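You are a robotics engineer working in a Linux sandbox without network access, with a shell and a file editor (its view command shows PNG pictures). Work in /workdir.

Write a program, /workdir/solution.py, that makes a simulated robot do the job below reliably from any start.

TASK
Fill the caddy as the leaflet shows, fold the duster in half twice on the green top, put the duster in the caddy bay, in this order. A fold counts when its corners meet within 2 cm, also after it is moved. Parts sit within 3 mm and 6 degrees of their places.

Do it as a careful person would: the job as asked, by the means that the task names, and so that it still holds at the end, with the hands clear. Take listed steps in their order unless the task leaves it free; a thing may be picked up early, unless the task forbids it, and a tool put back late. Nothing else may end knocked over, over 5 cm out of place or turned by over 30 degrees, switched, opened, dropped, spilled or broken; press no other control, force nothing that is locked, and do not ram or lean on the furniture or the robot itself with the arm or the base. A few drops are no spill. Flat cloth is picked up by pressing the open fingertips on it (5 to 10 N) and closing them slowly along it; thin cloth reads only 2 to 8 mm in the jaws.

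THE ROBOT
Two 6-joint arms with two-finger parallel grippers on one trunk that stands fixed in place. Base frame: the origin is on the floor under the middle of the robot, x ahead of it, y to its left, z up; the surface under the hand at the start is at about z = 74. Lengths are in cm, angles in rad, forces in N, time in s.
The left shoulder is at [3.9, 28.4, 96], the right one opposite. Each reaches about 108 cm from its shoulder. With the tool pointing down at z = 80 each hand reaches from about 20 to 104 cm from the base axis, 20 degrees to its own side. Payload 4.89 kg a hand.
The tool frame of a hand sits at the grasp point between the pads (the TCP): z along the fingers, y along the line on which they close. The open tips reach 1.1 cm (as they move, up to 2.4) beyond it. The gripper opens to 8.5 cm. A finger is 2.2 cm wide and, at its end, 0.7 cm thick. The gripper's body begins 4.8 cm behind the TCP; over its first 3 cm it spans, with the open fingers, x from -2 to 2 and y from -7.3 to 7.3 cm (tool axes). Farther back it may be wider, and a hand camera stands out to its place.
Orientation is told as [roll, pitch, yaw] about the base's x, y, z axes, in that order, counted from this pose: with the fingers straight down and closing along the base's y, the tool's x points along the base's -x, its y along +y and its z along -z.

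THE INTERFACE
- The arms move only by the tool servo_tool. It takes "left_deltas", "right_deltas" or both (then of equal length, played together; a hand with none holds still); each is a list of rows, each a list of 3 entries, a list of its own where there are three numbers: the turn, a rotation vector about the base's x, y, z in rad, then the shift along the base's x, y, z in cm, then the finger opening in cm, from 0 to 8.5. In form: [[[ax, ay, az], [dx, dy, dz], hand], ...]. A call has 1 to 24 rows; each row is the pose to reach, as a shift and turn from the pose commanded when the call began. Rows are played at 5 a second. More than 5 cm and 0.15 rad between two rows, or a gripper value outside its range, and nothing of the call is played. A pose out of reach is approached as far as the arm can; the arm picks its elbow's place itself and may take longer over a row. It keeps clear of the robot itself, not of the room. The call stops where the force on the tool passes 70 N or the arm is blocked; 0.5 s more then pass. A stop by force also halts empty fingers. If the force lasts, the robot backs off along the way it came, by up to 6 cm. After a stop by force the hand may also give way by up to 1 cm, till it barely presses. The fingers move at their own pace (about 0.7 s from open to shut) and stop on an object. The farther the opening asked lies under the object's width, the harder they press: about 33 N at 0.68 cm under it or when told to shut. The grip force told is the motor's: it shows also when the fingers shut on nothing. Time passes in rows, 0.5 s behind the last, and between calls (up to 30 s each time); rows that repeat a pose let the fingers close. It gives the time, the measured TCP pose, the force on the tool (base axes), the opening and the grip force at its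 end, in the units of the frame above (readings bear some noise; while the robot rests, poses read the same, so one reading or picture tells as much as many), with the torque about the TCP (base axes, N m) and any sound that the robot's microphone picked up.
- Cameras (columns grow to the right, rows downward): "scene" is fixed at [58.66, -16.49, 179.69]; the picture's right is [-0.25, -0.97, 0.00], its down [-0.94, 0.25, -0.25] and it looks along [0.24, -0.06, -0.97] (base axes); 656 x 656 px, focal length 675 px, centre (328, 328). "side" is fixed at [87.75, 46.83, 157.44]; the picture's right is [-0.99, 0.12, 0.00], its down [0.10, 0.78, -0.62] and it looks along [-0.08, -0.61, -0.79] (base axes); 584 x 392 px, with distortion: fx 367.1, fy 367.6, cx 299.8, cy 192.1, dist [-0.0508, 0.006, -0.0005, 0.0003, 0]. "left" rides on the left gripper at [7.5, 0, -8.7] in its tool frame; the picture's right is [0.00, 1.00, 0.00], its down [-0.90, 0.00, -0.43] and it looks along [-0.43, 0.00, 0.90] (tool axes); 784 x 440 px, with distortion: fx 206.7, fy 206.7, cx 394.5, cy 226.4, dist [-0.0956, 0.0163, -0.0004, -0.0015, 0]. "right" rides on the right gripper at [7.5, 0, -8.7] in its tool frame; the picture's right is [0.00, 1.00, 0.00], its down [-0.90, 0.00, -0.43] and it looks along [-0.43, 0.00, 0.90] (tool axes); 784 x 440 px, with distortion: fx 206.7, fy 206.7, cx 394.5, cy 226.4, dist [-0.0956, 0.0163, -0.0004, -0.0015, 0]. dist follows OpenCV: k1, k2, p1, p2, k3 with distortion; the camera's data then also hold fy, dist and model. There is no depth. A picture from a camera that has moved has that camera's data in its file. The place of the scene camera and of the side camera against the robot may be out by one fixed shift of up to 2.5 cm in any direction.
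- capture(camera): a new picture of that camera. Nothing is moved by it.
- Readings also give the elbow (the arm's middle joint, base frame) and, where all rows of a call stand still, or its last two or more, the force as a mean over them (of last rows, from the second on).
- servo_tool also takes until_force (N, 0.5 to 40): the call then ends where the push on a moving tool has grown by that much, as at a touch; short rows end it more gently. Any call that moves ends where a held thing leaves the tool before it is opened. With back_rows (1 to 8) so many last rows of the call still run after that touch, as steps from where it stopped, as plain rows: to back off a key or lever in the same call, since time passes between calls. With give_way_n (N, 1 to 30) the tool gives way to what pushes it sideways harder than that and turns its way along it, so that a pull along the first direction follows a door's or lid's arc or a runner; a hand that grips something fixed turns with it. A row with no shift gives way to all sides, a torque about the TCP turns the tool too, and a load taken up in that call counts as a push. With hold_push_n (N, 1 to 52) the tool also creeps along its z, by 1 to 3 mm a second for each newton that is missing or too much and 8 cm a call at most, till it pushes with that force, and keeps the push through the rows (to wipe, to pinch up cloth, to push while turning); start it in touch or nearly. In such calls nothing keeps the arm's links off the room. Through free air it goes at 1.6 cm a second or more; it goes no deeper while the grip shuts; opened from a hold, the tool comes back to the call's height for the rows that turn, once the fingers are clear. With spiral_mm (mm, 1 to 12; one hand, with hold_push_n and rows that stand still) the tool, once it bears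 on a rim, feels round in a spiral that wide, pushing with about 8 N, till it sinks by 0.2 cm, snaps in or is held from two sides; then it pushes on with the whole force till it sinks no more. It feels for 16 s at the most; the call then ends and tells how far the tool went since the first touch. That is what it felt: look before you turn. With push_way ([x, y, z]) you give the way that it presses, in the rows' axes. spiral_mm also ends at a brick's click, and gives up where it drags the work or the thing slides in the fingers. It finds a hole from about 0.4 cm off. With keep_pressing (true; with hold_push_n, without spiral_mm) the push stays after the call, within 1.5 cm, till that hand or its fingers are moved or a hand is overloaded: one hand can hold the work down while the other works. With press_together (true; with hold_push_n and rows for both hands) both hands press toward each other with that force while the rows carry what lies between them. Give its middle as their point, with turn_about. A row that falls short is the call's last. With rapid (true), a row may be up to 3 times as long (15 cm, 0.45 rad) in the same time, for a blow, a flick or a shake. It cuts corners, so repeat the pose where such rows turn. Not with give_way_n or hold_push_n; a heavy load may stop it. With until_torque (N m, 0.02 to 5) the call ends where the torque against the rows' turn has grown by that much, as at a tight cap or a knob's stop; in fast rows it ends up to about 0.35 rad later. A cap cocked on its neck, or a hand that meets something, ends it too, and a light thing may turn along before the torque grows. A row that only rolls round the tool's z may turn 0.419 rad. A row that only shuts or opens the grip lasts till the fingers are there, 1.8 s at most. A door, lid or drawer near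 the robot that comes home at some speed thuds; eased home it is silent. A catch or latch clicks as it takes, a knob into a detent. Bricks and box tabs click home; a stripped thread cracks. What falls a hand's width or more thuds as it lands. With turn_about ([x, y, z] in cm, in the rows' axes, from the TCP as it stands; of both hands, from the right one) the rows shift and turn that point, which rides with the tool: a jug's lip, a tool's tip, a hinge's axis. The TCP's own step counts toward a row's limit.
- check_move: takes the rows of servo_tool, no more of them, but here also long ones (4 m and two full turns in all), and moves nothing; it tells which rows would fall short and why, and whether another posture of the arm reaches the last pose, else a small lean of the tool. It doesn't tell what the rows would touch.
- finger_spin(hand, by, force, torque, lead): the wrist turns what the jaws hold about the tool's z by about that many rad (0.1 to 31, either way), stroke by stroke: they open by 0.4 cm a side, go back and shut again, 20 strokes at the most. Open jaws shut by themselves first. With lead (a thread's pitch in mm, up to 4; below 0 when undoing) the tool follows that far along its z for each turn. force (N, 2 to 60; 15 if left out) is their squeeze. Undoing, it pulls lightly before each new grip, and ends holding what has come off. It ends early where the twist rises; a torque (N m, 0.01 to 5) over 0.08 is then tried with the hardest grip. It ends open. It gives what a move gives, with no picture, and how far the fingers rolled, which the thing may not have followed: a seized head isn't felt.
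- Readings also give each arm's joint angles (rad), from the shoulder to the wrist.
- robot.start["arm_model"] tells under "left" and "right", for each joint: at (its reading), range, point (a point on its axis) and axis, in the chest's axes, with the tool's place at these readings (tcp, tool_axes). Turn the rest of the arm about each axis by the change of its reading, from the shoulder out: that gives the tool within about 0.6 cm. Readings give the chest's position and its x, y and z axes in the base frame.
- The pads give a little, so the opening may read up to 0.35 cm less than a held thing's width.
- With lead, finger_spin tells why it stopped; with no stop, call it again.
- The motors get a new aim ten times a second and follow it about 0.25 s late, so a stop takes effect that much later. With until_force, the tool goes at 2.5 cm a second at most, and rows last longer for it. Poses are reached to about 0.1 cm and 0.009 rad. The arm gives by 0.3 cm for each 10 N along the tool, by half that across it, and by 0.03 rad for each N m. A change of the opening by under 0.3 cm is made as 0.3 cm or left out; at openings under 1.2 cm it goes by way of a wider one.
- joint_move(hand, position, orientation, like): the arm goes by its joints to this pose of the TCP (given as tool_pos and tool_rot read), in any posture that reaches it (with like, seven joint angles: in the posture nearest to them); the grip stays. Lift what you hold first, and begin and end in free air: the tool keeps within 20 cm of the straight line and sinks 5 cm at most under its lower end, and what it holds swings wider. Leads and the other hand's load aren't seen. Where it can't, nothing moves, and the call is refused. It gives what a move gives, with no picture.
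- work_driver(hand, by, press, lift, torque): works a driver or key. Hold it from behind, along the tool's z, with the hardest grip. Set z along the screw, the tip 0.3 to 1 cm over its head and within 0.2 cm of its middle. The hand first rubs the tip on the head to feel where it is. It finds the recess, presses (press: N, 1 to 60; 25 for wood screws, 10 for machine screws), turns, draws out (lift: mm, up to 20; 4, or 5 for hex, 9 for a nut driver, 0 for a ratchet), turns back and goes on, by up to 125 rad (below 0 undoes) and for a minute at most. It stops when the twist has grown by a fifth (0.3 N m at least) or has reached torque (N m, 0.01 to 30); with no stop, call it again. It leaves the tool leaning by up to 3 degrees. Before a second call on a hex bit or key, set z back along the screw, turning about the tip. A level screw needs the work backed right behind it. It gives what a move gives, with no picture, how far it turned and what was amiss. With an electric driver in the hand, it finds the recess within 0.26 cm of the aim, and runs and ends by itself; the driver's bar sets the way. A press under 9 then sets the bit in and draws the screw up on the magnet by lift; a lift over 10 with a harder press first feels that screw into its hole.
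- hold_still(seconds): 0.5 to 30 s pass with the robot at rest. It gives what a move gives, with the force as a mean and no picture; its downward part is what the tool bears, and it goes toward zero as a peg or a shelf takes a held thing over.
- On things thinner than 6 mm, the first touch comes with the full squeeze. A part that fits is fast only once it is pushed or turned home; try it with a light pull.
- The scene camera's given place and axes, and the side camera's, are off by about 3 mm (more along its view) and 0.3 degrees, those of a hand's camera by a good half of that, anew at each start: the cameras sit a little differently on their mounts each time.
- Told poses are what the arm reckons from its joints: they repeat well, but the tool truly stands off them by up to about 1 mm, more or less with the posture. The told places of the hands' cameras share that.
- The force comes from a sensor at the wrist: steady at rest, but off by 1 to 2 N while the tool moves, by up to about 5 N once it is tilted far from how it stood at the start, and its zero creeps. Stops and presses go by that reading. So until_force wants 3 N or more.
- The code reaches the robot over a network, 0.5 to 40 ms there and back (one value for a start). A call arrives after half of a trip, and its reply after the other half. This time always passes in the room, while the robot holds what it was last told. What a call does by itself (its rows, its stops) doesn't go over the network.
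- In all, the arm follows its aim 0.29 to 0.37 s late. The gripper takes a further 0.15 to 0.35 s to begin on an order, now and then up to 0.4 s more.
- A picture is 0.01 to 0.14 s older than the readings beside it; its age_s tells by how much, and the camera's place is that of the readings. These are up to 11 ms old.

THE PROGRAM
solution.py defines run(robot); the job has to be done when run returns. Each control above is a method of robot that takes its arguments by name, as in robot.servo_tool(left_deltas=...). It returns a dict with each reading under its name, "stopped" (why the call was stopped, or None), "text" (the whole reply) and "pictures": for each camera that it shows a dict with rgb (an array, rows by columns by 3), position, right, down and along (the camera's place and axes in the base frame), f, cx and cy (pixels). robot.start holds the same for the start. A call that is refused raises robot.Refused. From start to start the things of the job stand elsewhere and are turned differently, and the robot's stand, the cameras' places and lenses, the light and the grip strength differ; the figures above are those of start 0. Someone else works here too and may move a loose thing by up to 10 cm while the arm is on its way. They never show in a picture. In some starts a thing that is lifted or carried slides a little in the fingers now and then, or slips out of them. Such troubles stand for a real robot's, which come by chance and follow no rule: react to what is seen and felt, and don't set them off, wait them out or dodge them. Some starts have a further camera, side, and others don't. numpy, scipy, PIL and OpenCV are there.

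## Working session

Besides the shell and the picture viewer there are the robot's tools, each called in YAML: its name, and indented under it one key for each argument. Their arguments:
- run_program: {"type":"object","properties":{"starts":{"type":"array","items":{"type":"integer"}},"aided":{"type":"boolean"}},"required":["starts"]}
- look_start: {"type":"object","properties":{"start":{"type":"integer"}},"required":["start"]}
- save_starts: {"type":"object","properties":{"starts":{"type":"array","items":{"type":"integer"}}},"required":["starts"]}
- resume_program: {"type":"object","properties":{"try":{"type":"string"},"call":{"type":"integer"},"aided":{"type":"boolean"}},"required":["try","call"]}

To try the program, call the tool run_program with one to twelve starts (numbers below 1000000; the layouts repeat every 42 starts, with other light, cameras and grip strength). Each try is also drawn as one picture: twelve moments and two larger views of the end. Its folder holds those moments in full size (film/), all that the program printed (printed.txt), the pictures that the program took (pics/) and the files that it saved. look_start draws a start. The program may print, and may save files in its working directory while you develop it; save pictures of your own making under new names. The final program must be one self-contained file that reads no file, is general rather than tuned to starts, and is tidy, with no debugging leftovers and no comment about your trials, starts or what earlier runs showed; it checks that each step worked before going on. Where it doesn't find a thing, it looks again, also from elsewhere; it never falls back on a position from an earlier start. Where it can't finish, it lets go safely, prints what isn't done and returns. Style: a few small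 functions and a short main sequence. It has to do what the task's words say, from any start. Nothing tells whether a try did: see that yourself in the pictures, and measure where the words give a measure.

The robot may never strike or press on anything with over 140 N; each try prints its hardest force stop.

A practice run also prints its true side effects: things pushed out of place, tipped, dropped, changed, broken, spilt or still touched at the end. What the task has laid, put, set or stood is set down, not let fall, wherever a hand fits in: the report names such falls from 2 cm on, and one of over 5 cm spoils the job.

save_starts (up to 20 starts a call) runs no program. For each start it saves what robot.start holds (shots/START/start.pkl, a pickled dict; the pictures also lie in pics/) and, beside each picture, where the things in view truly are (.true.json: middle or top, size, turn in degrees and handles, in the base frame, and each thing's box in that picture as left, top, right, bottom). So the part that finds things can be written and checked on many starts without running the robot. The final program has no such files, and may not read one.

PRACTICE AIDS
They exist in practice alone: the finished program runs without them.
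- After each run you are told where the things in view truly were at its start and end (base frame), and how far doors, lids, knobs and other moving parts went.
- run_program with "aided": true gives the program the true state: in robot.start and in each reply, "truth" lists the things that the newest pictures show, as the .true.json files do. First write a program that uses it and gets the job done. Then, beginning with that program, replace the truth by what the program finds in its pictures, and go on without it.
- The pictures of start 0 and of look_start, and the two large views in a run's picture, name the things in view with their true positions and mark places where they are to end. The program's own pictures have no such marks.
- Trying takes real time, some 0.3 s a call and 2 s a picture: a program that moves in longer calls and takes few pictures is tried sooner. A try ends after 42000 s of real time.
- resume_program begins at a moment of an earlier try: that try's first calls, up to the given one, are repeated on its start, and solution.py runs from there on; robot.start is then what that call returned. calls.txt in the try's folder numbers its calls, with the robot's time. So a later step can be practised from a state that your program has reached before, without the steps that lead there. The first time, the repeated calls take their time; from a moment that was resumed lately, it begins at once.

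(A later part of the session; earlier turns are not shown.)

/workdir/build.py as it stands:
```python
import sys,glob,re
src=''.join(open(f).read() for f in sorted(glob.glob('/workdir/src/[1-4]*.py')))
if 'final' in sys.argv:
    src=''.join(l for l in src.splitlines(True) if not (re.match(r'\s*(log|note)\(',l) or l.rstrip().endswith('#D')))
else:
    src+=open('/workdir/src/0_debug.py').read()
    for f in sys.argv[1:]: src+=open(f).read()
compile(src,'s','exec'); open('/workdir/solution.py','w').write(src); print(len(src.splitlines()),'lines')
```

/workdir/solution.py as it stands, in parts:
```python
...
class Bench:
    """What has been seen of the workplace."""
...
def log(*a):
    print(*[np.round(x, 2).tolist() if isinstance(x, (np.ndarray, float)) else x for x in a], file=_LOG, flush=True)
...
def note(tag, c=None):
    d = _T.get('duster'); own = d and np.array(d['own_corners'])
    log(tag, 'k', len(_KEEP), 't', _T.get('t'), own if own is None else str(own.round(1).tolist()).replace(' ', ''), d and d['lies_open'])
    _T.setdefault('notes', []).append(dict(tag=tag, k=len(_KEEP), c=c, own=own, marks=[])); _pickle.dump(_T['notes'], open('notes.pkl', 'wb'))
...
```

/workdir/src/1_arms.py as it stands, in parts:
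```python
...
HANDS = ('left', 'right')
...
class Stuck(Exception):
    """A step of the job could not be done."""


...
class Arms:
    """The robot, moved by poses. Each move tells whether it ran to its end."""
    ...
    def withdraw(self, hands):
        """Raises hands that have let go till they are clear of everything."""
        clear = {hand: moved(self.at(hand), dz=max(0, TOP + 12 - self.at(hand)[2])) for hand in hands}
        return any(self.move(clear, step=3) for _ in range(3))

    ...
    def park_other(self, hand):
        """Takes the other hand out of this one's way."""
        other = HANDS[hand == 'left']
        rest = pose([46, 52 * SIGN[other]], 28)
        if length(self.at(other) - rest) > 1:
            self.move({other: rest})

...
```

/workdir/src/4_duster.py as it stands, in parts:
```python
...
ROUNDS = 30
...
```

```bash
cd /workdir && cat src/2_see.py
```

```text
# ---------------------------------------------------------------- seeing

# Brightness, red over green and blue over green (logarithms, counted from the green top's), and how far the ratios stray.
COLOURS = {
    'cyan': (-0.3, -1.0, 0.46, 0.25), 'magenta': (-0.2, 1.25, 0.7, 0.17), 'yellow': (-0.05, 0.34, -1.1, 0.2),
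    'black': (-0.9, 0.15, 0.14, 0.08), 'grey': (-0.1, 0.13, 0.12, 0.05), 'white': (0.2, 0.19, 0.09, 0.05),
    'green': (-0.7, -0.58, -0.3, 0.15), 'brown': (-0.8, 0.53, -0.11, 0.07), 'purple': (-0.7, 0.43, 0.7, 0.12),
    'red': (-0.5, 1.2, 0.06, 0.14), 'orange': (-0.3, 0.76, -0.34, 0.11), 'wood': (-0.1, 0.44, -0.16, 0.07),
    'glass': (-0.6, 0.0, 0.0, 0.08)}
LAYER = {colour: k + 1 for k, colour in enumerate(COLOURS)}
CLEAR_ROWS = 248    # the fingers hide the rest of a hand camera's picture
CIRCLE = toward(np.linspace(0, 2 * np.pi, 24, endpoint=False))


class View:
    """A hand camera's picture, freed of distortion and sorted by colour."""

    def __init__(self, picture):
        self.lens = np.array([[picture['f'], 0, picture['cx']], [0, picture['fy'], picture['cy']], [0, 0, 1]])
        self.place = picture['position']
        self.axes = np.array([picture['right'], picture['down'], picture['along']])
        rgb = cv2.undistort(picture['rgb'], self.lens, np.asarray(picture['dist']))[:CLEAR_ROWS]
        light = np.log(cv2.GaussianBlur(rgb.astype(np.float32), (0, 0), 0.7) + 12)
        shade = light @ np.float32([[1 / 3, 1, 0], [1 / 3, -1, -1], [1 / 3, 0, 1]])
        greenish = (shade[..., 1] < -0.12) & (shade[..., 2] < 0.03)
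        self.shade = shade - np.median(shade[greenish] if greenish.any() else shade[0], 0)
        self.likeness = np.float32([np.zeros(rgb.shape[:2])] + [self.like(colour) for colour in COLOURS])
        self.likeness[LAYER['wood']] = self.likeness[[LAYER['wood'], LAYER['orange']]].max(0)   # the duster may cover it

    def away_from(self, colour):
        *shade, stray = COLOURS[colour]
        return length((self.shade - np.float32(shade)) / np.float32([0.3, stray, stray]))

    def like(self, colour):
        """From -1 to 1: how much each pixel looks like a colour rather than like the top or anything else."""
        shade, weights = np.float32(COLOURS[colour][:3]), np.float32([0.15, 1, 1])
        share = self.shade @ (weights ** 2 * shade) / np.sum((weights * shade) ** 2)
        limit = np.minimum(3, self.away_from('wood')) if colour == 'brown' else 3
        return np.clip(np.minimum(limit - self.away_from(colour), 4 * share - 2), -1, 1)

    def remounted(self, error):
        """The view with its camera shifted and turned in its own axes."""
        view = copy(self)
        view.place = self.place + error[:3] @ self.axes
        view.axes = Rot.from_rotvec(error[3:]).as_matrix() @ self.axes
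        return view

    def pixels(self, points):
        seen = (points - self.place) @ self.axes.T @ self.lens.T
        return seen[..., :2] / np.maximum(seen[..., 2:], 1.0)

    def shows(self, points):
        """Whether all the points are well inside the picture."""
        pixels = self.pixels(points)
        return np.all((pixels > 4) & (pixels < np.subtract(self.shade.shape[1::-1], 5)))

    def points(self, pixels, height):
        rays = np.c_[pixels, np.ones(len(pixels))] @ np.linalg.inv(self.lens).T @ self.axes
        return self.place + rays * (TOP + height - self.place[2]) / np.minimum(rays[:, 2:], -0.01)

    def patches(self, colours, height):
        """The places of part-sized patches of these colours, supposing that they are at this height."""
        mask = self.likeness[[LAYER[colour] for colour in colours]].max(0) > 0
        _, _, stats, middles = cv2.connectedComponentsWithStats(mask.astype(np.uint8))
        places, sizes = self.points(middles[1:], height), stats[1:, cv2.CC_STAT_AREA]
        areas = sizes * ((places - self.place) @ self.axes[2] / self.lens[0, 0]) ** 2
        return places[(sizes > 8) & (areas > 1.5) & (areas < 90) & (length(places - self.place) < 65)]

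    def outline(self, likeness, height):
        """The border of the largest patch: points 0.25 apart, anticlockwise from above. None if it is small."""
        mask = cv2.resize(likeness, None, fx=2, fy=2) > 0
        borders = cv2.findContours(mask.astype(np.uint8), cv2.RETR_EXTERNAL, cv2.CHAIN_APPROX_NONE)[0]
        if max(map(cv2.contourArea, borders), default=0) < 4000:
            return None
        border = self.points(max(borders, key=cv2.contourArea)[:, 0] / 2 - 0.25, height)[:, :2]
        border = gaussian_filter1d(border, 2, axis=0, mode='wrap')[::1 if area_of(border) > 0 else -1]
        along = np.r_[0, np.cumsum(length(np.diff(border, axis=0)))]
        return np.stack([np.interp(np.arange(0, along[-1], 0.25), along, values) for values in border.T], 1)

    def duster(self, height=0.2):
        redder_than_wood = 6 * (self.shade[..., 1] - 0.57)
        return self.outline(np.minimum(self.likeness[LAYER['orange']], redder_than_wood), height)

    def ignore(self, ring):
        """Makes the pixels between two rows of points count for no colour and against none."""
        mask = np.zeros(self.shade.shape[:2], np.uint8)
        cv2.fillPoly(mask, np.int32(self.pixels(ring) * 16), 1, cv2.LINE_8, 4)
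        self.likeness[:, mask > 0] = 0

    def match(self, pieces):
        """Paints convex pieces, (points, colour), over the picture; gives their summed likeness and their area."""
        drawn = [(self.pixels(points), colour) for points, colour in pieces]
        extent = np.vstack([uv for uv, _ in drawn])
        (u0, v0), (u1, v1) = np.clip([extent.min(0), extent.max(0) + 2], 0, self.shade.shape[1::-1]).astype(int)
        layers = np.zeros((1, v1 - v0, u1 - u0), np.uint8)
        if not layers.size:
            return np.zeros(2)
        for uv, colour in drawn:
            cv2.fillConvexPoly(layers[0], cv2.convexHull(np.int32((uv - [u0, v0]) * 16)), LAYER[colour], cv2.LINE_8, 4)
        return np.array([np.take_along_axis(self.likeness[:, v0:v1, u0:u1], layers, 0).sum(), np.count_nonzero(layers)])


def area_of(outline):
    return cross2(outline, np.roll(outline, -1, 0)).sum() / 2


def best_near(score, start, steps):
    """The numbers near `start` that score highest."""
    shift = np.zeros(len(start))
    for size in (1, 0.3):
        options = dict(initial_simplex=np.vstack([shift, shift + size * np.eye(len(start))]), xatol=0.02, fatol=np.inf)
        shift = minimize(lambda p: -score(start + p * steps), shift, method='Nelder-Mead', options=options).x
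    return start + shift * steps


def front_edge(view):
    """How far ahead the green top begins."""
    border = view.outline(0.09 - length(view.shade[..., 1:]), 0)
    x = border[abs(border[:, 1] - view.place[1]) < 14, 0]
    return np.median(x[x < np.percentile(x, 5) + 1])


# ---------------------------------------------------------------- the caddy and its parts

# hole: in the caddy's axes; width: in the jaws; grip: the fingertips' height; bands: (height, radius, colour) from the foot up
Part = namedtuple('Part', 'name hole width grip bands')
Spot = namedtuple('Spot', 'foot axis')

PARTS = [   # in the leaflet's order
    *(Part(colour + ' ink pot', (x, -7.2), 3.2, 2.3, ((0, 1.6, 'glass'), (0.4, 1.6, colour), (4.2, 1.6, colour)))
      for colour, x in (('cyan', -7.8), ('magenta', -2.6), ('yellow', 2.6), ('black', 7.8))),
    Part('magnifier', (-8.3, -13.5), 4.0, 2.1,
         ((0, 2, 'grey'), (1.8, 2, 'black'), (3.4, 1.97, 'black'), (3.5, 1.65, 'black'), (4.8, 1.65, 'black'))),
    Part('dropper bottle', (-3.5, -13.5), 2.6, 2.3,
         ((0, 1.3, 'white'), (1.6, 1.3, 'green'), (3.3, 1.3, 'white'), (4, 1.3, 'white'), (4.6, 0.78, 'green'),
          (6, 0.78, 'green'), (7, 0.3, 'green'))),
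    Part('dabber', (0.3, -13.5), 1.7, 2.6,
         tuple((z, r, 'brown') for z, r in ((0, 1.1), (1.4, 1.1), (1.5, 0.65), (3.9, 0.65), (4, 0.85), (5.2, 0.85)))),
    Part('crayon', (3.9, -13.5), 1.6, 2.1, tuple((z, r, 'purple') for z, r in ((0, 0.78), (3.6, 0.78), (4.6, 0.3)))),
    Part('stamp', (8.4, -13.5), 2.5, 2.6,
         tuple((z, r, 'red') for z, r in ((0, 1.8), (1.5, 1.8), (1.6, 0.75), (3.4, 0.75), (3.5, 1.25), (5, 1.25))))]
LOOK_ALIKE = {PARTS[3]: PARTS[4], PARTS[4]: PARTS[3]}
CADDY_CORNERS = [(x, y) for x in (-11, 11) for y in (-17, 17)]
BAY, BAY_SIDE = (0, 6.1), 20.2
FLOOR, RIM = 0.8, 2.2       # heights in the caddy


def tall(part):
    return part.bands[-1][0]


def middle(part, spot):
    return spot.foot + spot.axis * tall(part) / 2


def stands(spot):
    return spot.axis[2] > 0.96


def on_caddy(caddy, xy):
    """A place given in the caddy's own axes; the caddy is (x, y, turn)."""
    return caddy[:2] + turned(xy, caddy[2])


def off_caddy(caddy, xy):
    """How far places lie outside the caddy."""
    return length(np.maximum(abs(turned(xy - caddy[:2], -caddy[2])) - CADDY_CORNERS[-1], 0))


def level(xy, height):
    return np.c_[xy, np.full(len(xy), TOP + height)]


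def match_caddy(views, caddy):
    pieces = [(np.vstack([level(on_caddy(caddy, CADDY_CORNERS), height) for height in (0, RIM)]), 'wood')]
    for pot in PARTS[:4]:
        for radius, colour in ((2.2, pot.bands[1][2]), (1.65, 'wood')):
            pieces.append((level(on_caddy(caddy, pot.hole + radius * CIRCLE), RIM), colour))
    return sum(view.match(pieces) for view in views)


def find_caddy(views, last=None):
    """The caddy, sought where it was, else round every patch that may be one of its rings. None if it isn't in view."""
    def score(caddy):
        return match_caddy(views, caddy)[0]
    guesses = [last]
    if last is None:
        rings = [np.r_[place[:2] - turned(pot.hole, turn), turn] for view in views for pot in PARTS[:3]
                 for place in view.patches([pot.bands[1][2]], RIM) for turn in angle_of(CIRCLE)]
        guesses = [guess + [0, 0, turn] for guess in sorted(rings, key=score)[-2:] for turn in (0, np.pi)]
    if guesses:
        caddy = max((best_near(score, guess, [0.6, 0.6, 0.04]) for guess in guesses), key=score)
        likeness, area = match_caddy(views, caddy)
        log('   caddy?', caddy, likeness / max(area, 1), area) if likeness < 0.45 * area or area < 8000 else None
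        if area > 5000 and likeness > 0.4 * area:
            return caddy
    return None if last is None else find_caddy(views)


def mounting_error(views, caddy):
    """The camera's shift and turn that make views from different sides agree about the caddy."""
    usual = np.repeat([0.15, 0.003], 3)

    def score(p):
        return match_caddy([view.remounted(p[:6]) for view in views], p[6:])[0] - 5 * np.sum((p[:6] / usual) ** 2)
    return best_near(score, np.r_[np.zeros(6), caddy], np.r_[usual, 0.15, 0.15, 0.005])[:6]


def match_part(views, part, spot, grow=0.0):
    across = unit(np.cross(spot.axis, [0.6, 0.7, 0.1]))
    ring = CIRCLE @ [across, np.cross(spot.axis, across)]
    ends = grow * np.linspace(-1, 1, len(part.bands))
    hidden = RIM - FLOOR if spot.foot[2] == TOP + FLOOR else 0
    rims = [spot.foot + (max(z, hidden) + end) * spot.axis + (radius + grow) * ring
            for (z, radius, _), end in zip(part.bands, ends)]
    pieces = [(np.vstack(rims[k:k + 2]), band[2]) for k, band in enumerate(part.bands[:-1])]
    return sum(view.match(pieces if (view.place - middle(part, spot)) @ spot.axis > 0 else pieces[::-1]) for view in views)


def quality(views, part, spot):
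    """Near 1 where the part's colours fill its outline, up to its top, and end there."""
    (inner, _), (outer, area) = (match_part(views, part, spot, grow) for grow in (0, 0.7))
    top, top_area = match_part(views, part._replace(bands=part.bands[-2:]), spot)
    return (2 * inner - outer) / (area + 100) + min(0, top / (top_area + 1) + 0.1)


def fit_upright(views, part, xy, height):
    def spot(p):
        return Spot(np.r_[p, TOP + height], UP)
    return spot(best_near(lambda p: match_part(views, part, spot(p))[0], xy, [0.5, 0.5]))


def fit_freely(views, part, guess):
    sideways = np.linalg.svd([guess.axis])[2][1:]

    def spot(p):
        axis = unit(guess.axis + p[3:] @ sideways)
        return Spot(p[:3] - axis * tall(part) / 2, axis)
    start = np.r_[middle(part, guess), 0, 0]
    return spot(best_near(lambda p: match_part(views, part, spot(p))[0], start, [0.5, 0.5, 1, 0.3, 0.3]))


def find_part(views, part, caddy, may_be_at):
    """Where a part stands or lies, if it is in view at a place that passes the test."""
    for view, pot in product(views, PARTS[:4]):
        view.ignore(np.array([level(on_caddy(caddy, pot.hole + radius * CIRCLE), RIM) for radius in (1.65, 2.3)]))
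    colours = [colour for _, _, colour in part.bands if colour != 'glass']
    seated = Spot(np.r_[on_caddy(caddy, part.hole), TOP + FLOOR], UP)

    def rating(spot):
        sunk = max(0, TOP - middle(part, spot)[2] + abs(spot.axis[2]) * tall(part) / 2)
        return quality(views, part, spot) + 0.08 * (spot.axis is UP) + 0.07 * (spot is seated) - 0.1 * sunk
    fits = []
    for height, axes in ((2.5, [UP]), (part.bands[0][1], np.c_[CIRCLE, np.zeros(24)][::2])):
        guesses = [max((Spot(place - axis * tall(part) / 2, axis) for axis in axes), key=rating)
                   for view in views for place in view.patches(colours, height) if may_be_at(place[:2])]
        fits += [fit_freely(views, part, guess) for guess in sorted(guesses, key=rating)[-4:]]
    for spot in sorted(fits, key=rating)[-2:]:
        place = middle(part, spot)[:2]
        fits.append(fit_upright(views, part, place, 0 if off_caddy(caddy, place) else RIM))
        fits.append(fit_freely(views, part, Spot(spot.foot + tall(part) * spot.axis, -spot.axis)))
    fits = [spot for spot in fits + [seated] if may_be_at(spot.foot[:2]) and abs(spot.foot[2] - TOP - 3) < 6]
    keep_fit(part, [(rating(spot), spot) for spot in fits], None if len(views) > 2 else 1)  #D
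    if may_be_at(seated.foot[:2]) and rating(seated) > 0.55:
        fits = [spot for spot in fits if length(middle(part, spot) - middle(part, seated)) < 4]
    twin = LOOK_ALIKE.get(part)
    for spot in sorted(fits, key=rating, reverse=True):
        if rating(spot) > 0.4 and (twin is None or rating(spot) > quality(views, twin, fit_freely(views, twin, spot))):
            return spot
    return None
```

```bash
cd /workdir && cat src/3_fill.py
```

```text
class Bench:
    """What has been seen of the workplace."""
    front = caddy = lane = duster = None

    def __init__(self):
        self.spots = {}

    def hole(self, part):
        return on_caddy(self.caddy, part.hole)

    def see_caddy(self, views):
        caddy = find_caddy(views, self.caddy)
        self.caddy = self.caddy if caddy is None else caddy
        return caddy is not None

    def see_part(self, views, part, near=None):
        """Seeks a part on the top within the arms' reach, or within a push or a fall from `near`."""
        def may_be_at(place):
            if any(self.is_seated(other) and length(place - self.hole(other)) < 2 for other in PARTS if other != part):
                return False
            if near is not None:
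                return length(place - near[:2]) < 13
            return -2 < place[0] - self.front < 52 and place[1] > self.caddy[1] - 22 and length(place - self.duster) > 8
        self.spots[part] = find_part(views, part, self.caddy, may_be_at)

    def is_seated(self, part):
        spot = self.spots.get(part)
        return spot is not None and spot.foot[2] == TOP + FLOOR

    def posts(self, without):
        """The other parts, the duster and the caddy's walls as upright cylinders: x, y, radius, top."""
        rows = [(*spot.foot[:2], part.bands[0][1], spot.foot[2] + tall(part)) if stands(spot) else
                (*middle(part, spot)[:2], tall(part) / 2, spot.foot[2] + part.bands[0][1])
                for part, spot in self.spots.items() if spot is not None and part != without]
        walls = [*product(np.linspace(-10.6, 10.6, 30), (-16.6, -4.4, 16.6)), *product((-10.6, 10.6), np.linspace(-16.6, 16.6, 46))]
        return np.array(rows + [(*self.duster, 10, TOP + 3)] + [(*xy, 0.4, TOP + RIM) for xy in on_caddy(self.caddy, walls)])

    def free_place(self, part):
        """A place on the top that both hands reach, as far as may be from everything else."""
        places = np.array([(self.front + dx, y) for dx in range(7, 21, 2) for y in range(-16, 10, 2)])
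        posts = self.posts(part)
        from_parts = (length(places[:, None] - posts[:, :2]) - posts[:, 2]).min(1)
        return places[np.argmax(np.minimum(from_parts, off_caddy(self.caddy, places)))]


def survey(arms, shift):
    """Views of the whole top."""
    views = []
    for hand, stations in (('left', [14]), ('right', [-8, -30, -52])):
        arms.park_other(hand)
        views += [arms.look(hand, pose([74 + shift, y + shift], 28, np.pi / 2)) for y in stations]
    return views


def get_bearings(arms, bench):
    """Finds the caddy, sets the right camera true by it, and measures the front edge; then finds the rest."""
    for shift in (0, 6, -6):
        views = survey(arms, shift)
        roughly = find_caddy(views)
        if roughly is not None:
            block = on_caddy(roughly, (0, -9))
            close = [arms.look('right', pose(block, 12, heading('right', block) + turn)) for turn in (1.3, 0, -1.3)]
            if bench.see_caddy(close):
                break
    else:
        raise Stuck('the caddy was not found')
    arms.mounting['right'] = mounting_error(close, bench.caddy)
    bench.lane = max(2, on_caddy(bench.caddy, CADDY_CORNERS)[:, 1].max() + 24)
    bench.front = front_edge(arms.look('right', pose([front_edge(views[1]) + 8, -4], 14)))
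    log('bearings', front_edge(views[1]), bench.front, bench.caddy, arms.mounting['right'] * [1, 1, 1, 57, 57, 57])
    bench.duster = np.array([bench.front + 20, bench.caddy[1] + 70])
    see_duster(arms, bench)
    for part in PARTS:
        bench.see_part(views, part)


def look_closely(arms, bench, hand, place):
    """Two views of a place, from its left and its right."""
    arms.park_other(hand)
    way = heading(hand, place)
    stations = [pose(np.minimum(place[:2] + turned([3, side], way), [bench.front + 42, np.inf]), 12, way) for side in (7, -7)]
    stations.sort(key=lambda q: length(q[:2] - arms.at(hand)[:2]))
    if arms.at(hand)[2] > TOP + 20:
        arms.move({hand: moved(stations[0], dz=8)})
    return [arms.look(hand, q) for q in stations]


# ---------------------------------------------------------------- filling the caddy

LEANS = np.radians([0, 10, 20, 30, 40, 50])
Grasp = namedtuple('Grasp', 'room pose lean width')


def clearance(q, gap, posts):
    """The least distance from a hand, taken as a set of balls, to the posts."""
    balls = [(0, 0, -7.5, 3.2), (0, 0, -14, 4.5), (7.5, 0, -9.5, 2.5)]
    for side in (-1, 1):
        balls += [(x, side * (gap / 2 + 0.35), z, 0.5) for x in (-0.7, 0.7) for z in (1.9, 0.8, -0.3, -1.4)]
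        balls += [(0, side * (gap / 2 + 1.2), -2.4, 1.4), (0, side * (gap / 2 + 1.8), -4.8, 1.8)]
    balls = np.array(balls)
    tcp, axes = tool_of(q)
    centres = (tcp + balls[:, :3] @ axes.T)[:, None]
    beside, above = length(centres[..., :2] - posts[:, :2]) - posts[:, 2], centres[..., 2] - posts[:, 3]
    return np.min(np.hypot(np.maximum(beside, 0), np.maximum(above, 0)) - balls[:, 3:])


def best_grasp(hand, xy, height, lean, width, posts, yaws=None, spare=1.6):
    """The roll with most room for a hand whose pads are at `xy` and whose fingertips' lowest edge is at `height`."""
    ahead = heading(hand, xy)
    grasps = [Grasp(-np.inf, None, lean, width)]
    for yaw in ahead + (np.radians(range(-100, 101, 5)) if yaws is None else wrap(np.array(yaws) - ahead)):
        q = pose(xy + np.sin(lean) * toward(yaw), height + 1.1 * abs(np.sin(lean)), yaw, lean * toward(yaw))
        if in_reach(hand, q) and in_reach(hand, moved(q, dz=8)):
            room = min(clearance(q, width + spare, posts), 1.2) - 0.15 * abs(yaw - ahead) - 0.4 * abs(lean)
            grasps.append(Grasp(room, q, lean, width))
    return max(grasps, key=room_of)


def room_of(grasp):
    return grasp.room


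def take_part(arms, hand, grasp):
    """Grips a part and lifts it clear of the others."""
    q = grasp.pose
    arms.move({hand: np.r_[q[:2], TOP + 11, q[3:]]}, grip=min(8.5, grasp.width + 1.6))
    if not arms.move({hand: q}, step=1.0, until_force=8):
        arms.lift(hand, 0.3)
    if arms.at(hand)[2] > q[2] + 1.5:
        log('   blocked', arms.at(hand) - q)
        return False
    arms.set_grip([hand], grasp.width - 0.7, 4)
    log('   grip', arms.opening(hand)) if abs(arms.opening(hand) - grasp.width) > 0.2 else None
    return arms.opening(hand) > grasp.width - 0.5 and arms.lift(hand, 8.5)


def lower_part(arms, hand, q):
    """Lowers the held part till it touches; tells whether it came down to the pose."""
    if arms.move({hand: moved(q, dz=2.8)}, step=3, settle=1):
        arms.move({hand: moved(q, dz=-1.2)}, step=0.3, until_force=10)
    return arms.at(hand)[2] < q[2] + 0.7


def over_hole(bench, part, lean):
    return best_grasp('right', bench.hole(part), FLOOR + part.grip, lean, part.width, bench.posts(part), spare=0.9)


def insert(arms, bench, part, lean):
    """Carries the held part to its hole, sights the caddy once more and sets the part in."""
    for _ in range(3):
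        q, hole = over_hole(bench, part, lean).pose, bench.hole(part)
        if q is None or not arms.move({'right': moved(q, dz=8)}, step=3.5, settle=2):
            return
        if bench.see_caddy([arms.look('right')]) and length(bench.hole(part) - hole) < 1.5:
            break
    q = moved(q, *(bench.hole(part) - hole))
    if not lower_part(arms, 'right', q) and arms.opening('right') > part.width - 0.5:
        arms.set_grip(['right'], part.width - 0.7, hold_push_n=12, spiral_mm=4, **DOWNWARD)
        log('   spiral', (arms.at('right') - q)[:3])


def plan_standing(bench, hand, part):
    """The grasp of a standing part, and, if it can't go straight to its hole so, the one that sets it down in the open."""
    foot, posts, free = bench.spots[part].foot, bench.posts(part), bench.free_place(part)
    picks = [best_grasp(hand, foot[:2], foot[2] - TOP + part.grip, lean, part.width, posts) for lean in LEANS]
    pick = max((pick._replace(room=min(pick.room, over_hole(bench, part, pick.lean).room)) for pick in picks), key=room_of)
    if hand == 'right' and (pick.room > -0.4 or length(foot[:2] - free) < 3):
        return pick, None
    pick = max(picks, key=room_of)
    return pick, best_grasp(hand, free, part.grip, pick.lean, part.width, posts)


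def plan_fallen(bench, hand, part):
    """Grasps that stand a fallen part up by a quarter turn of the hand, or first lay it where there is room for that."""
    spot, posts, free = bench.spots[part], bench.posts(part), bench.free_place(part)
    centre, radius, along = middle(part, spot), part.bands[0][1], angle_of(spot.axis)
    held, low = spot.foot + (part.grip + 1) * spot.axis, max(0.2, radius - 1.3)

    def upending(xy, yaw):
        return best_grasp(hand, xy, low, -0.87, part.width, posts, [yaw])
    if upending(held[:2], along).room > -0.5 and centre[2] < TOP + radius + 0.6 and abs(spot.axis[2]) < 0.35:
        return upending(held[:2], along), best_grasp(hand, free, part.grip - 0.3, 0.7, part.width, posts)
    height = max(low, centre[2] - TOP - 1.2)
    pick = max((best_grasp(hand, held[:2], height, lean, part.width, posts, [along, along + np.pi]) for lean in LEANS[:4]), key=room_of)
    by_ends = best_grasp(hand, centre[:2], height, 0, tall(part), posts, [along - np.pi / 2, along + np.pi / 2])
    if pick.room < min(-0.1, by_ends.room) and abs(spot.axis[2]) < 0.35:
        pick = by_ends
    if pick.pose is None:
        return pick, None
    ways = [way for way in angle_of(CIRCLE) if all(upending(free, way + slack).room > -0.2 for slack in (-0.3, 0.3))]
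    return pick, best_grasp(hand, free, low, pick.lean, pick.width, posts, pick.pose[3] - along + np.array(ways))


def advance(arms, bench, hand, part):
    """Takes a part to its hole, or to a place and attitude from which it can go there."""
    pick, aside = (plan_standing if stands(bench.spots[part]) else plan_fallen)(bench, hand, part)
    log('  ', hand, 'pick', *pick, 'aside', aside.pose) if aside is not None else None
    if pick.pose is None or (aside and aside.pose is None):
        return
    if take_part(arms, hand, pick):
        if aside is None:
            insert(arms, bench, part, pick.lean)
        elif arms.move({hand: moved(aside.pose, dz=10)}, step=3.5):
            lower_part(arms, hand, aside.pose)
    bench.spots[part] = Spot(np.r_[arms.at(hand)[:2], TOP + RIM], UP)
    arms.set_grip([hand], min(8.5, max(pick.width + 0.9, arms.grip[hand])))
    arms.withdraw([hand])


def seat(arms, bench, part):
    """Works on a part till it is seen to sit in its hole."""
    for attempt in range(20):
        if bench.spots[part] is None:
            bench.see_part(survey(arms, attempt % 3 * 4 - 4), part)
            continue
        place = middle(part, bench.spots[part])
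        far = {hand: length(place[:2] - BASES[hand][:2]) for hand in HANDS}
        hand = 'right' if far['right'] < max(far['left'], 98) else 'left'
        views = look_closely(arms, bench, hand, place)
        if length(place[:2] - bench.caddy[:2]) < 20:
            bench.see_caddy(views)
        bench.see_part(views, part, place)
        if bench.is_seated(part):
            return
        if bench.spots[part] is not None and length(middle(part, bench.spots[part]) - place) < 4:
            advance(arms, bench, hand, part)
    raise Stuck(f'the {part.name} is not in its hole')


def fill_caddy(arms, bench):
    for part in PARTS:
        seat(arms, bench, part)
```

```bash
cd /workdir && cat src/4_duster.py
```

```text
# ---------------------------------------------------------------- the duster's shape

SIDE = 29.3
FOLDED = {1: (29.2, 14.5), 2: (14.8, 14.8)}     # its sides after one fold and after two
Tip = namedtuple('Tip', 'place inward angle')
# The side or corner to be taken next: its middle, the direction into the cloth, its length, and whether to fold by it.
Lead = namedtuple('Lead', 'near way span whole')


def tips_of(outline):
    """The pointed places of an outline."""
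    def opening(begin, end):
        ahead, back = (unit(np.roll(outline, k * end, 0) - np.roll(outline, k * begin, 0)) for k in (-1, 1))
        return unit(ahead + back), np.arctan2(cross2(ahead, back), np.sum(ahead * back, 1)) % (2 * np.pi)
    (inward, bluntness), (_, angle) = opening(0, 10), opening(3, 14)
    found = (bluntness == minimum_filter1d(bluntness, 21, mode='wrap')) & (bluntness < 2.5)
    return [Tip(outline[k] - 0.35 * inward[k], inward[k], angle[k]) for k in np.flatnonzero(found)]


def sides_of(outline):
    """Leads between two tips that no other part of the outline stands out beyond, each with how promising it is."""
    sides = []
    for left, right in permutations(tips_of(outline), 2):
        span, way = length(left.place - right.place), wrap(angle_of(left.place - right.place) - np.pi / 2)
        bulge = np.max((left.place - outline) @ toward(way))
        if 13 < span < 37 and bulge < 3:
            flaw = 0.5 * abs(span - SIDE) + max(bulge - 1, 0) + 2 * sum(max(abs(tip.angle - 1.55) - 0.1, 0) for tip in (left, right))
            whole = flaw < 0.9 and area_of(outline) > 0.6 * SIDE ** 2
            sides.append((4 * whole - flaw, Lead((left.place + right.place) / 2, way, span, whole)))
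    return sides


def rectangle(outline, way):
    """The rectangle that fits an outline: its middle, its axis nearest to `way`, its sides, and the worst misfit."""
    facing = angle_of(np.roll(outline, -8, 0) - np.roll(outline, 8, 0)) - np.pi / 2
    way += np.angle(np.exp(4j * (facing - way)).sum()) / 4
    way += np.median(wrap(4 * (facing - way))) / 4
    points = turned(outline, -way)
    low, high = np.percentile(points, [8, 92], axis=0)
    misfit = np.abs(np.maximum(points - high, low - points).max(1)).max()
    return turned((low + high) / 2, way), way, high - low, misfit


def lead_of(outline, folds, way, loyalty):
    """The lead of a duster with so many neat folds, sought the closer to `way` the greater the loyalty. None if it has none."""
    if folds == 0:
        return max(sides_of(outline), key=lambda side: side[0] - loyalty * abs(wrap(side[1].way - way)) ** 2, default=(0, None))[1]
    diagonal = np.pi / 4 * (folds - 1)
    centre, way, sides, misfit = rectangle(outline, way - diagonal)
    log('   rectangle', centre, way, sides, misfit)
    if misfit > 1 or np.any(abs(sides - FOLDED[folds]) > 0.05 * sides):
        return None
    if folds == 1:
        return Lead(centre - toward(way) * sides[0] / 2, wrap(way), sides[1], True)
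    return Lead(centre - turned(sides / 2, way), wrap(way + diagonal), 0, True)


def deep_inside(outline, wish):
    """The place nearest to `wish` that has room for two fingertips on the cloth."""
    places = outline.mean(0) + list(product(range(-15, 16), repeat=2))
    depths = [cv2.pointPolygonTest(np.float32(outline[::4]), tuple(place), True) for place in places]
    return places[np.argmax(np.minimum(depths, 6.5) - 0.1 * length(places - wish))]


def viewpoint(hand, place, height):
    """A pose, as upright as the arm allows, from which the camera has a place in the middle of its view."""
    poses = [pose(place + [3.5 - height * np.tan(lean), 0], height, 0, [lean, 0]) for lean in np.arange(0, 0.7, 0.04)]
    return next((q for q in poses if in_reach(hand, q)), poses[-1])


def see_duster(arms, bench):
    """The duster's whole outline, sought where it was last and then all over the top."""
    others = [(bench.front + ahead, bench.lane + left) for left in (0, 25, -25, -50) for ahead in (17, 32)]
    for place in [bench.duster, *others]:
        for height in (32, 32, 37, 42):
            hand = 'left' if place[1] > bench.lane - 22 else 'right'
            arms.park_other(hand)
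            view = arms.look(hand, viewpoint(hand, np.maximum(place, [bench.front + 9, -np.inf]), height))
            outline = view.duster()
            if outline is None or not 0 < outline[:, 0].mean() - bench.front < 44:
                break
            place = bench.duster = (outline.min(0) + outline.max(0)) / 2
            if view.shows(level(outline, 0.2)):
                return outline if off_caddy(bench.caddy, place) else view.duster(FLOOR + 0.6)
    raise Stuck('the duster was not found')


# ---------------------------------------------------------------- handling the duster

OVERHANG = 2.1      # of a whole side at the front edge; a heap's side or a corner is slid farther
INSET = 1.7         # from a corner to the middle of the fingers that hold it


def hold_cloth(arms, hands):
    return all(0.06 < arms.opening(hand) < 1.4 for hand in hands)


def pinch(arms, hand, place, gap):
    """Presses the open fingertips on the cloth and shuts them slowly; tells whether they hold it."""
    q = within_reach(hand, pose(place, -0.8, heading(hand, place)))
    arms.park_other(hand)
    arms.withdraw([hand])
    if not arms.move({hand: moved(q, dz=16)}, {hand: moved(q, dz=10)}, grip=gap):
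        return False
    arms.move({hand: q}, step=0.45, until_force=4)
    arms.set_grip([hand], gap, 2, hold_push_n=7, **DOWNWARD)
    arms.play([{hand: (arms.at(hand), now)} for now in (*np.linspace(gap, 0, 7), 0)], hold_push_n=7, **DOWNWARD)
    log('   pinch', arms.at(hand), arms.opening(hand))
    if hold_cloth(arms, [hand]):
        return True
    arms.set_grip([hand], gap)
    return False


def trail(arms, bench, hand):
    """Lets the duster hang from one hand and lays it down drawn out across the lane."""
    arms.park_other(hand)
    bench.duster = np.array([bench.front + 18, bench.lane])
    stops = [(bench.duster + [0, SIGN[hand] * out], height) for out, height in ((-14, 38), (-4, 26), (16, 2))]
    arms.move({hand: moved(arms.at(hand), dz=TOP + 32 - arms.at(hand)[2])},
              *[{hand: pose(xy, height, heading(hand, stops[0][0]))} for xy, height in stops], step=3.3)
    arms.set_grip([hand], 3.5)


def loosen(arms, bench, outline):
    """Takes the duster by a tip that stands out, away from the caddy's parts, and trails it."""
    centre, block = outline.mean(0), on_caddy(bench.caddy, (0, -10))
    tip = max(tips_of(outline), default=Tip(centre, 0, 0),
              key=lambda tip: length(tip.place - centre) - 4 * tip.angle + min(length(tip.place - block), 25))
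    hand = min(HANDS, key=lambda hand: length(tip.place - BASES[hand][:2]))
    mark(tip.place)  #D
    if any(pinch(arms, hand, tip.place + 0.75 * gap * tip.inward, gap) for gap in (4.5, 6.5)):
        trail(arms, bench, hand)
    arms.withdraw([hand])


def push(arms, *path):
    """Moves the left hand through places and rolls, pressing on the cloth, and leaves it pressing."""
    height = arms.at('left')[2] - TOP
    arms.move(*[{'left': pose(xy, height, yaw)} for xy, yaw in path], step=1.2, hold_push_n=6, keep_pressing=True, **DOWNWARD)


def slide(arms, bench, outline, start, end, turn):
    """Presses two fingertips on the cloth at `start` and slides it to `end`. It is turned well behind the front edge."""
    yaw, gap = heading('left', start) - turn / 2, 8.0
    yaw += wrap(2 * (np.pi / 2 - turn - yaw)) / 2
    arms.park_other('left')
    if not arms.move(*[{'left': pose(start, height - rise(gap), yaw)} for height in (12, 7)], grip=gap):
        return False
    arms.move({'left': pose(start, -0.3 - rise(gap), yaw)}, step=0.6, until_force=3)
    arms.set_grip(['left'], gap, hold_push_n=6, **DOWNWARD)
    least_x = {share: bench.front + 2 - turned(outline - start, share * turn)[:, 0].min() for share in (0.25, 0.5, 0.75, 1)}
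    push(arms, *[(np.maximum(start + share * (end - start), [x, -np.inf]), yaw + share * turn) for share, x in least_x.items()])
    push(arms, (end, yaw + turn))
    bench.duster = end + turned(outline.mean(0) - start, turn)
    return True


def slide_lead(arms, bench, outline, lead, x):
    """Slides the duster so that its lead lies square in the lane, at `x`."""
    start = deep_inside(outline, outline.mean(0) if abs(lead.way) > 0.3 else lead.near + 7.5 * toward(lead.way))
    end = [x, bench.lane] + turned(start - lead.near, -lead.way)
    return slide(arms, bench, outline, start, np.maximum(end, [bench.front + 2, -np.inf]), -lead.way)


def bring_to_edge(arms, bench, outline, lead, folds):
    """Lines the lead up behind the front edge, then slides it on till it overhangs. Gives it, pinned by the left hand, or None."""
    for _ in range(4):
        if abs(lead.way) < 0.15 and length(lead.near - [bench.front, bench.lane]) < 12:
            overhang = OVERHANG + 0.8 * (not lead.whole) + 1.2 * (folds == 2)
            return lead if slide_lead(arms, bench, outline, lead, bench.front - overhang) else None
        slide_lead(arms, bench, outline, lead, bench.front + 4)
        arms.withdraw(['left'])
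        outline = see_duster(arms, bench)
        lead = lead_of(outline, folds, 0.0, 30)
        log('   slid', *(lead or ()))
        if lead is None or overhangs(bench, outline):
            break
    return None


def overhangs(bench, outline):
    return outline[:, 0].min() < bench.front + 0.3


def opened(q, gap):
    """The row that opens a leaning hand while its lower fingertip stays in place."""
    axes = tool_of(q)[1]
    return moved(q, *(axes[:, 1] * np.sign(axes[2, 1]) * gap / 2 + axes[:, 2] * rise(gap))), gap


def splay_for(left, right):
    """How far two hands at these y lean apart to make room for each other."""
    return 0.25 if left - right < 19 else 0.0


def edge_pose(hand, xy, height, lean, splay):
    """A hand that holds the cloth's near edge by its faces, with its camera outward."""
    axes = Rot.from_euler('zxy', [-SIGN[hand] * np.pi / 2, -SIGN[hand] * splay, -lean]).as_matrix() @ HAND_DOWN
    return pose_of(np.r_[xy, TOP + height], axes, 0)


def scoop(arms, bench, places, splay=0.0):
    """Takes the overhanging cloth from below at {hand: y}; tells whether all hands hold it."""
    def row(out, height, gap):
        return {hand: opened(edge_pose(hand, [bench.front + 0.3 - splay - out, y], height, 0.85, splay), gap)
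                for hand, y in places.items()}

    def through(*stops):
        return [{hand: q for hand, (q, _) in row(*stop, 7).items()} for stop in stops]
    if (arms.move(*through((2, 12), (3.8, 3)), grip=7)
            and arms.move(*through((3.8, -3), (0.55, -3.3), (0.55, -3.3), (0.5, 0.5)), step=1.2)
            and arms.play([row(0, 0.6, gap) for gap in (6, 5, 4, 3, 2, 1, 0, 0)])
            and hold_cloth(arms, places)):
        log('   scooped', *[arms.opening(h) for h in places])
        return True
    log('   scoop failed', *[np.r_[arms.opening(h), arms.state[h + '_wrist_force']] for h in places])
    any(arms.move(*through((0.5, 0.5), (0.55, -3.3), (3.8, -3), (3.8, 12)), step=1.2, grip=7) for _ in range(2))
    return False


def take_ends(arms, bench, lead):
    """Takes both ends of the lead. A heap might slip off the edge, so it stays pinned till the right hand has it."""
    ends = {hand: bench.lane + SIGN[hand] * (lead.span / 2 - INSET) for hand in HANDS}
    if lead.whole:
        arms.withdraw(['left'])
        return scoop(arms, bench, ends, splay_for(*ends.values()))

    def take(hand):
        places = [ends[hand] - SIGN[hand] * inward for inward in (0, 3.5) if lead.span / 2 - INSET - inward > 4.7]
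        return any(scoop(arms, bench, {hand: y}, 0.25) for y in places)
    if not take('right'):
        push(arms, (arms.at('left')[:2] + [8, 0], arms.at('left')[3]))
        arms.withdraw(['left'])
        return False
    arms.withdraw(['left'])
    if take('left'):
        return True
    trail(arms, bench, 'right')
    arms.withdraw(['right'])
    return False


class Hold:
    """Both hands on the two ends of a lead. Each hand's home is where it would lay its end on the opposite corner."""

    def __init__(self, arms, bench):
        self.arms, splay = arms, splay_for(*(arms.at(hand)[1] for hand in HANDS))
        self.offsets = {hand: np.array([OVERHANG + 1.1 - splay, -SIGN[hand] * INSET]) for hand in HANDS}
        self.aim_at({hand: [bench.front + 5.5, arms.at(hand)[1] + SIGN[hand] * INSET] for hand in HANDS})

    def aim_at(self, corners):
        self.corners = corners
        self.homes = {hand: corners[hand] + self.offsets[hand] for hand in HANDS}

    def glide(self, *stops, step=3.0, **options):
        """Moves through stops: how far ahead of home, height, lean. Tells whether both hands got there with the cloth."""
        splay = splay_for(*(self.homes[hand][1] for hand in HANDS))
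        points = [{hand: edge_pose(hand, home + [ahead, 0], height, lean, splay) for hand, home in self.homes.items()}
                  for ahead, height, lean in stops]
        return self.arms.move(*points, step=step, settle=1, **options) and hold_cloth(self.arms, HANDS)

    def stretch(self):
        """Draws the hands apart till the cloth is taut, or as wide as a side."""
        centre = np.mean(list(self.homes.values()), 0)
        if length(self.homes['left'] - centre) < 12:
            self.homes = {hand: centre + [0, SIGN[hand] * 13] for hand in HANDS}
            self.glide((1, 24, 0.2), step=0.25, until_force=4)
            self.homes = {hand: np.r_[centre[0], self.arms.at(hand)[1] - SIGN[hand] * 0.3] for hand in HANDS}
            log('   stretched', self.homes['left'][1] - self.homes['right'][1], [self.arms.opening(h) for h in HANDS])
        return hold_cloth(self.arms, HANDS)

    def lay_out(self):
        """Lets the duster hang before the front edge and draws it over the edge onto the top."""
        return (self.glide((-2, 30.5, 0)) and self.glide((-11, 30.5, 0))
                and self.glide((-11, 20, 0), (6, 12, -0.2), (22, 7, -0.2)))

    def release(self):
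        arms = self.arms
        arms.play([{hand: opened(arms.at(hand), 2.4) for hand in HANDS}] * 4)
        arms.move(*[{hand: moved(arms.at(hand), 0, SIGN[hand] * out, up) for hand in HANDS}
                    for out, up in ((3.5, 0), (4.5, 4))], step=1.2)
        arms.withdraw(HANDS)

    def lay_flat(self):
        for _ in range(2):
            self.glide((22, 7, -0.2), (27, 1.2, -0.4))
            if self.arms.at('left')[2] < TOP + 3:
                break
        self.release()


def trailing_corners(arms, expected, span):
    """The corners that lie on the top while the others are held over them. None unless both lie open."""
    corners = {}
    for hand, place in expected.items():
        outline = arms.look(hand).duster()
        note('trail ' + hand, outline)
        tips = [tip for tip in ([] if outline is None else tips_of(outline))
                if abs(tip.angle - 1.6) < 0.23 and tip.inward @ [1, -SIGN[hand]] > 1.25 and length(tip.place - place) < 3.5]
        log('   tips', *[np.r_[t.place, t.angle] for t in tips_of(outline) if length(t.place - place) < 6]) if outline is not None else None
        if not tips:
            return None
        corners[hand] = min(tips, key=lambda tip: tip.place[0]).place
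    return corners if abs(length(corners['left'] - corners['right']) - span - 0.2) < 1.2 else None


def fold(arms, bench, lead):
    """Lays the duster out by its lead. If that is a whole side and the opposite corners come open, folds it onto them."""
    def arc(angle, lean):
        return 12 * (1 + np.cos(angle)), 1 + 10.8 * np.sin(angle), lean
    if not take_ends(arms, bench, lead):
        return False
    hold = Hold(arms, bench)
    bench.duster = np.array([bench.front + 18, bench.lane])
    raised = hold.glide((-4, 10, 0.8), (1, 24, 0.2)) and (lead.whole or hold.stretch())
    for _ in range(2):
        if not (raised and hold.lay_out() and lead.whole and hold.glide(arc(1.2, -0.1), arc(1.57, 0), arc(1.9, 0.2))):
            break
        corners = trailing_corners(arms, hold.corners, lead.span)
        if corners:
            hold.aim_at(corners)
            if not hold.glide(arc(2.4, 0.5), arc(2.75, 0.65), arc(np.pi, 0.75), step=2):
                break
            hold.release()
            return True
    hold.lay_flat()
    return False


def carry_to_bay(arms, bench):
    """Takes the folded duster by its four corners and lays it along a diagonal of the bay."""
    hand, bay = 'right', on_caddy(bench.caddy, BAY)
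    arms.withdraw(['left'])
    arms.park_other(hand)
    if not scoop(arms, bench, {hand: bench.lane}):
        return
    way = min(toward(bench.caddy[2] + np.pi / 4 + np.arange(4) * np.pi / 2), key=lambda way: way @ toward(heading(hand, bay)))
    yaw, start = np.pi / 2 + wrap(angle_of(-way)), arms.at(hand)

    def through(*stops, step):
        return arms.move(*[{hand: pose(bay + along * way, height, yaw, -lean * way)} for along, height, lean in stops],
                         step=step, settle=1)
    laid = (arms.move({hand: start + [3, 0, 8, 0, -0.2, 0]}, {hand: start + [9, 0, 27, 0, -0.85, 0]}, step=3, settle=2)
            and through((-10, 28, 0), step=3.5)
            and through((-10, 18.5, 0), (-4, 15, 0.3), (4, 8, 0.55), (7, 2.6, 0.65), step=2))
    bench.duster = arms.at(hand)[:2]
    if laid:
        arms.play([{hand: opened(arms.at(hand), 2.0)}] * 4)
        arms.move({hand: moved(arms.at(hand), *2.5 * way, 2.2)}, step=1.5)
    elif hold_cloth(arms, [hand]):
        trail(arms, bench, hand)
    arms.withdraw([hand])


def in_bay(bench, outline):
    return np.abs(turned(outline - on_caddy(bench.caddy, BAY), -bench.caddy[2])).max() < BAY_SIDE / 2 + 0.3


def stow_duster(arms, bench):
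    """Looks, and does the next thing that the duster needs, till it lies twice folded in the bay."""
    folds, way, widest, idle = 0, 0.0, 0, 0
    for round_ in range(ROUNDS):
        outline = see_duster(arms, bench)
        note('round %d folds %d' % (round_, folds), outline)
        free = off_caddy(bench.caddy, outline).min() > 1 and outline[:, 1].mean() > bench.lane - 20
        if free and overhangs(bench, outline):
            start = deep_inside(outline, outline.mean(0))
            slide(arms, bench, outline, start, start + [8, 0], 0)
            arms.withdraw(['left'])
            continue
        lead = lead_of(outline, folds, way, 0.8)
        mark(*[lead.near + turned([0, k * lead.span / 2], lead.way) for k in (-1, 1)]) if lead else None  #D
        if folds and lead is None:
            folds, way, widest = 0, 0.0, 0
            continue
        if folds == 2 and in_bay(bench, outline):
            return
        widest, idle = (area_of(outline), 0) if folds or area_of(outline) > widest + 30 else (widest, idle + 1)
        if lead is None or not free or idle > (5 if lead.whole else 2):
            loosen(arms, bench, outline)
            folds, widest = 0, 0
            continue
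        lead, way = bring_to_edge(arms, bench, outline, lead, folds), 0.0
        if lead and folds == 2:
            carry_to_bay(arms, bench)
        elif lead and fold(arms, bench, lead):
            folds += 1
            way = np.pi / 2 if folds == 1 else -np.pi / 4
    raise Stuck('the duster does not lie folded in the bay')


ROUNDS = 30


def run(robot):
    arms, bench = Arms(robot), Bench()
    try:
        get_bearings(arms, bench)
        fill_caddy(arms, bench)
        log('FILLED', arms.state['t'])
        stow_duster(arms, bench)
        log('DONE', arms.state['t'])
        fill_caddy(arms, bench)
    except Stuck as trouble:
        print('Not done:', trouble)
    for hand in HANDS:
        arms.park_other(hand)
```

```bash
cd /workdir && cat ld.sh; grep -n -B4 -A3 "scoop failed.*7\.0" runs/041_start18/log.txt | cut -c1-220; ls runs/041_start18 | head -5; grep -n -i "stop" runs/041_start18/calls.txt | cut -c1-200 | tail -8; tail -3 runs/041_start18/calls.txt | cut -c1-250
```

```text
#!/bin/bash
# duster part of a log, one line a round
sed -n '/FILLED/,/DONE/p' runs/$1/log.txt | grep -v 'stopped in row . (left hand): the held' | sed 's/ k [0-9]* t None.*\]\]//; s/^ *//; s/\.\([0-9]\)[0-9]/.\1/g; s/False/F/; s/True/T/; s/round /r/; s/ folds /f/; s/, / /g' | grep -v '^rectangle\|^trail\|^edge\|^tips' | cut -c1-60 | tr '\n' ';' | sed 's/;r\([0-9]\)/\nr\1/g'; echo
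40-round 7 folds 0 k 16 t None [[73.4,5.4,74.1],[79.2,-13.6,77.6],[74.6,3.9,75.4],[82.3,-11.1,79.0]] 0.3
41-   slid [63.41, 5.52] -0.19 15.38 False
42-   slid [64.87, 4.57] -0.05 15.78 False
43-   stopped in row 8 (left hand): the held thing left the tool; the comman
44:   scoop failed [7.08, 0.5, -1.5, -1.9]
45-round 8 folds 0 k 19 t None [[69.9,16.3,74.4],[67.6,-4.4,77.3],[69.8,14.0,75.4],[75.0,-0.5,78.7]] 0.32
46-   pinch [66.86, -1.44, 74.21, 0.41, -0.0, -0.0] 0.87
47-round 9 folds 0 k 20 t None [[74.9,0.0,74.8],[77.1,-9.5,77.0],[80.7,6.4,74.1],[86.0,9.9,74.1]] 0.33
calls.txt
film.png
k001.pkl
k002.pkl
k003.pkl
659 1440.7 s servo_tool
660 1443.3 s servo_tool
661 1443.4 s capture
```

```bash
cd /workdir && cp -r src old/src_041 && python - <<'E'
import re
p='src/4_duster.py'; s=open(p).read()
s=s.replace("    for round_ in range(ROUNDS):\n","    for _ in range(50):\n").replace("note('round %d folds %d' % (round_, folds), outline)","note('round %d folds %d' % (_, folds), outline)")
i=s.index("ROUNDS = 30")
s=s[:i]+'''# ---------------------------------------------------------------- the job

STEPS = [('find the things', get_bearings),
         ('fill the caddy', fill_caddy),
         ('fold the duster twice and put it in the bay', stow_duster),
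         ('check that the parts still sit in their holes', fill_caddy)]


def run(robot):
    arms, bench = Arms(robot), Bench()
    for number, (_, step) in enumerate(STEPS):
        try:
            step(arms, bench)
            log(['', 'FILLED', 'DONE', ''][number], arms.state['t'])
        except Stuck as trouble:
            print(f'Stopped: {trouble}. Not done:', '; '.join(name for name, _ in STEPS[number:]))
            break
    arms.withdraw(HANDS)
    for hand in HANDS:
        arms.park_other(hand)
'''
open(p,'w').write(s)
p='src/1_arms.py'; s=open(p).read()
s=s.replace('"""A step of the job could not be done."""','"""A step of the job could not be done. It is raised only after the hands have let go."""')
open(p,'w').write(s)
E
python build.py final && awk 'length>125{print FILENAME": "FNR": "length}' solution.py; python -m pyflakes solution.py 2>&1 | head; grep -n "reply\|_T\b\|mark(\|keep\|log(" solution.py
```

```text
1080 lines
solution.py: 308: 127
solution.py: 487: 132
solution.py: 532: 126
solution.py: 632: 136
solution.py: 707: 133
solution.py: 725: 128
solution.py: 727: 131
solution.py: 817: 126
solution.py: 830: 128
solution.py: 844: 131
solution.py: 1009: 126
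python3.13: No module named pyflakes
180:        reply = self.robot.capture(camera=hand)
181:        return View(reply['pictures'][hand]).remounted(self.mounting[hand])
206:        light = np.log(cv2.GaussianBlur(rgb.astype(np.float32), (0, 0), 0.7) + 12)
817:    arms.move(*[{'left': pose(xy, height, yaw)} for xy, yaw in path], step=1.2, hold_push_n=6, keep_pressing=True, **DOWNWARD)
```

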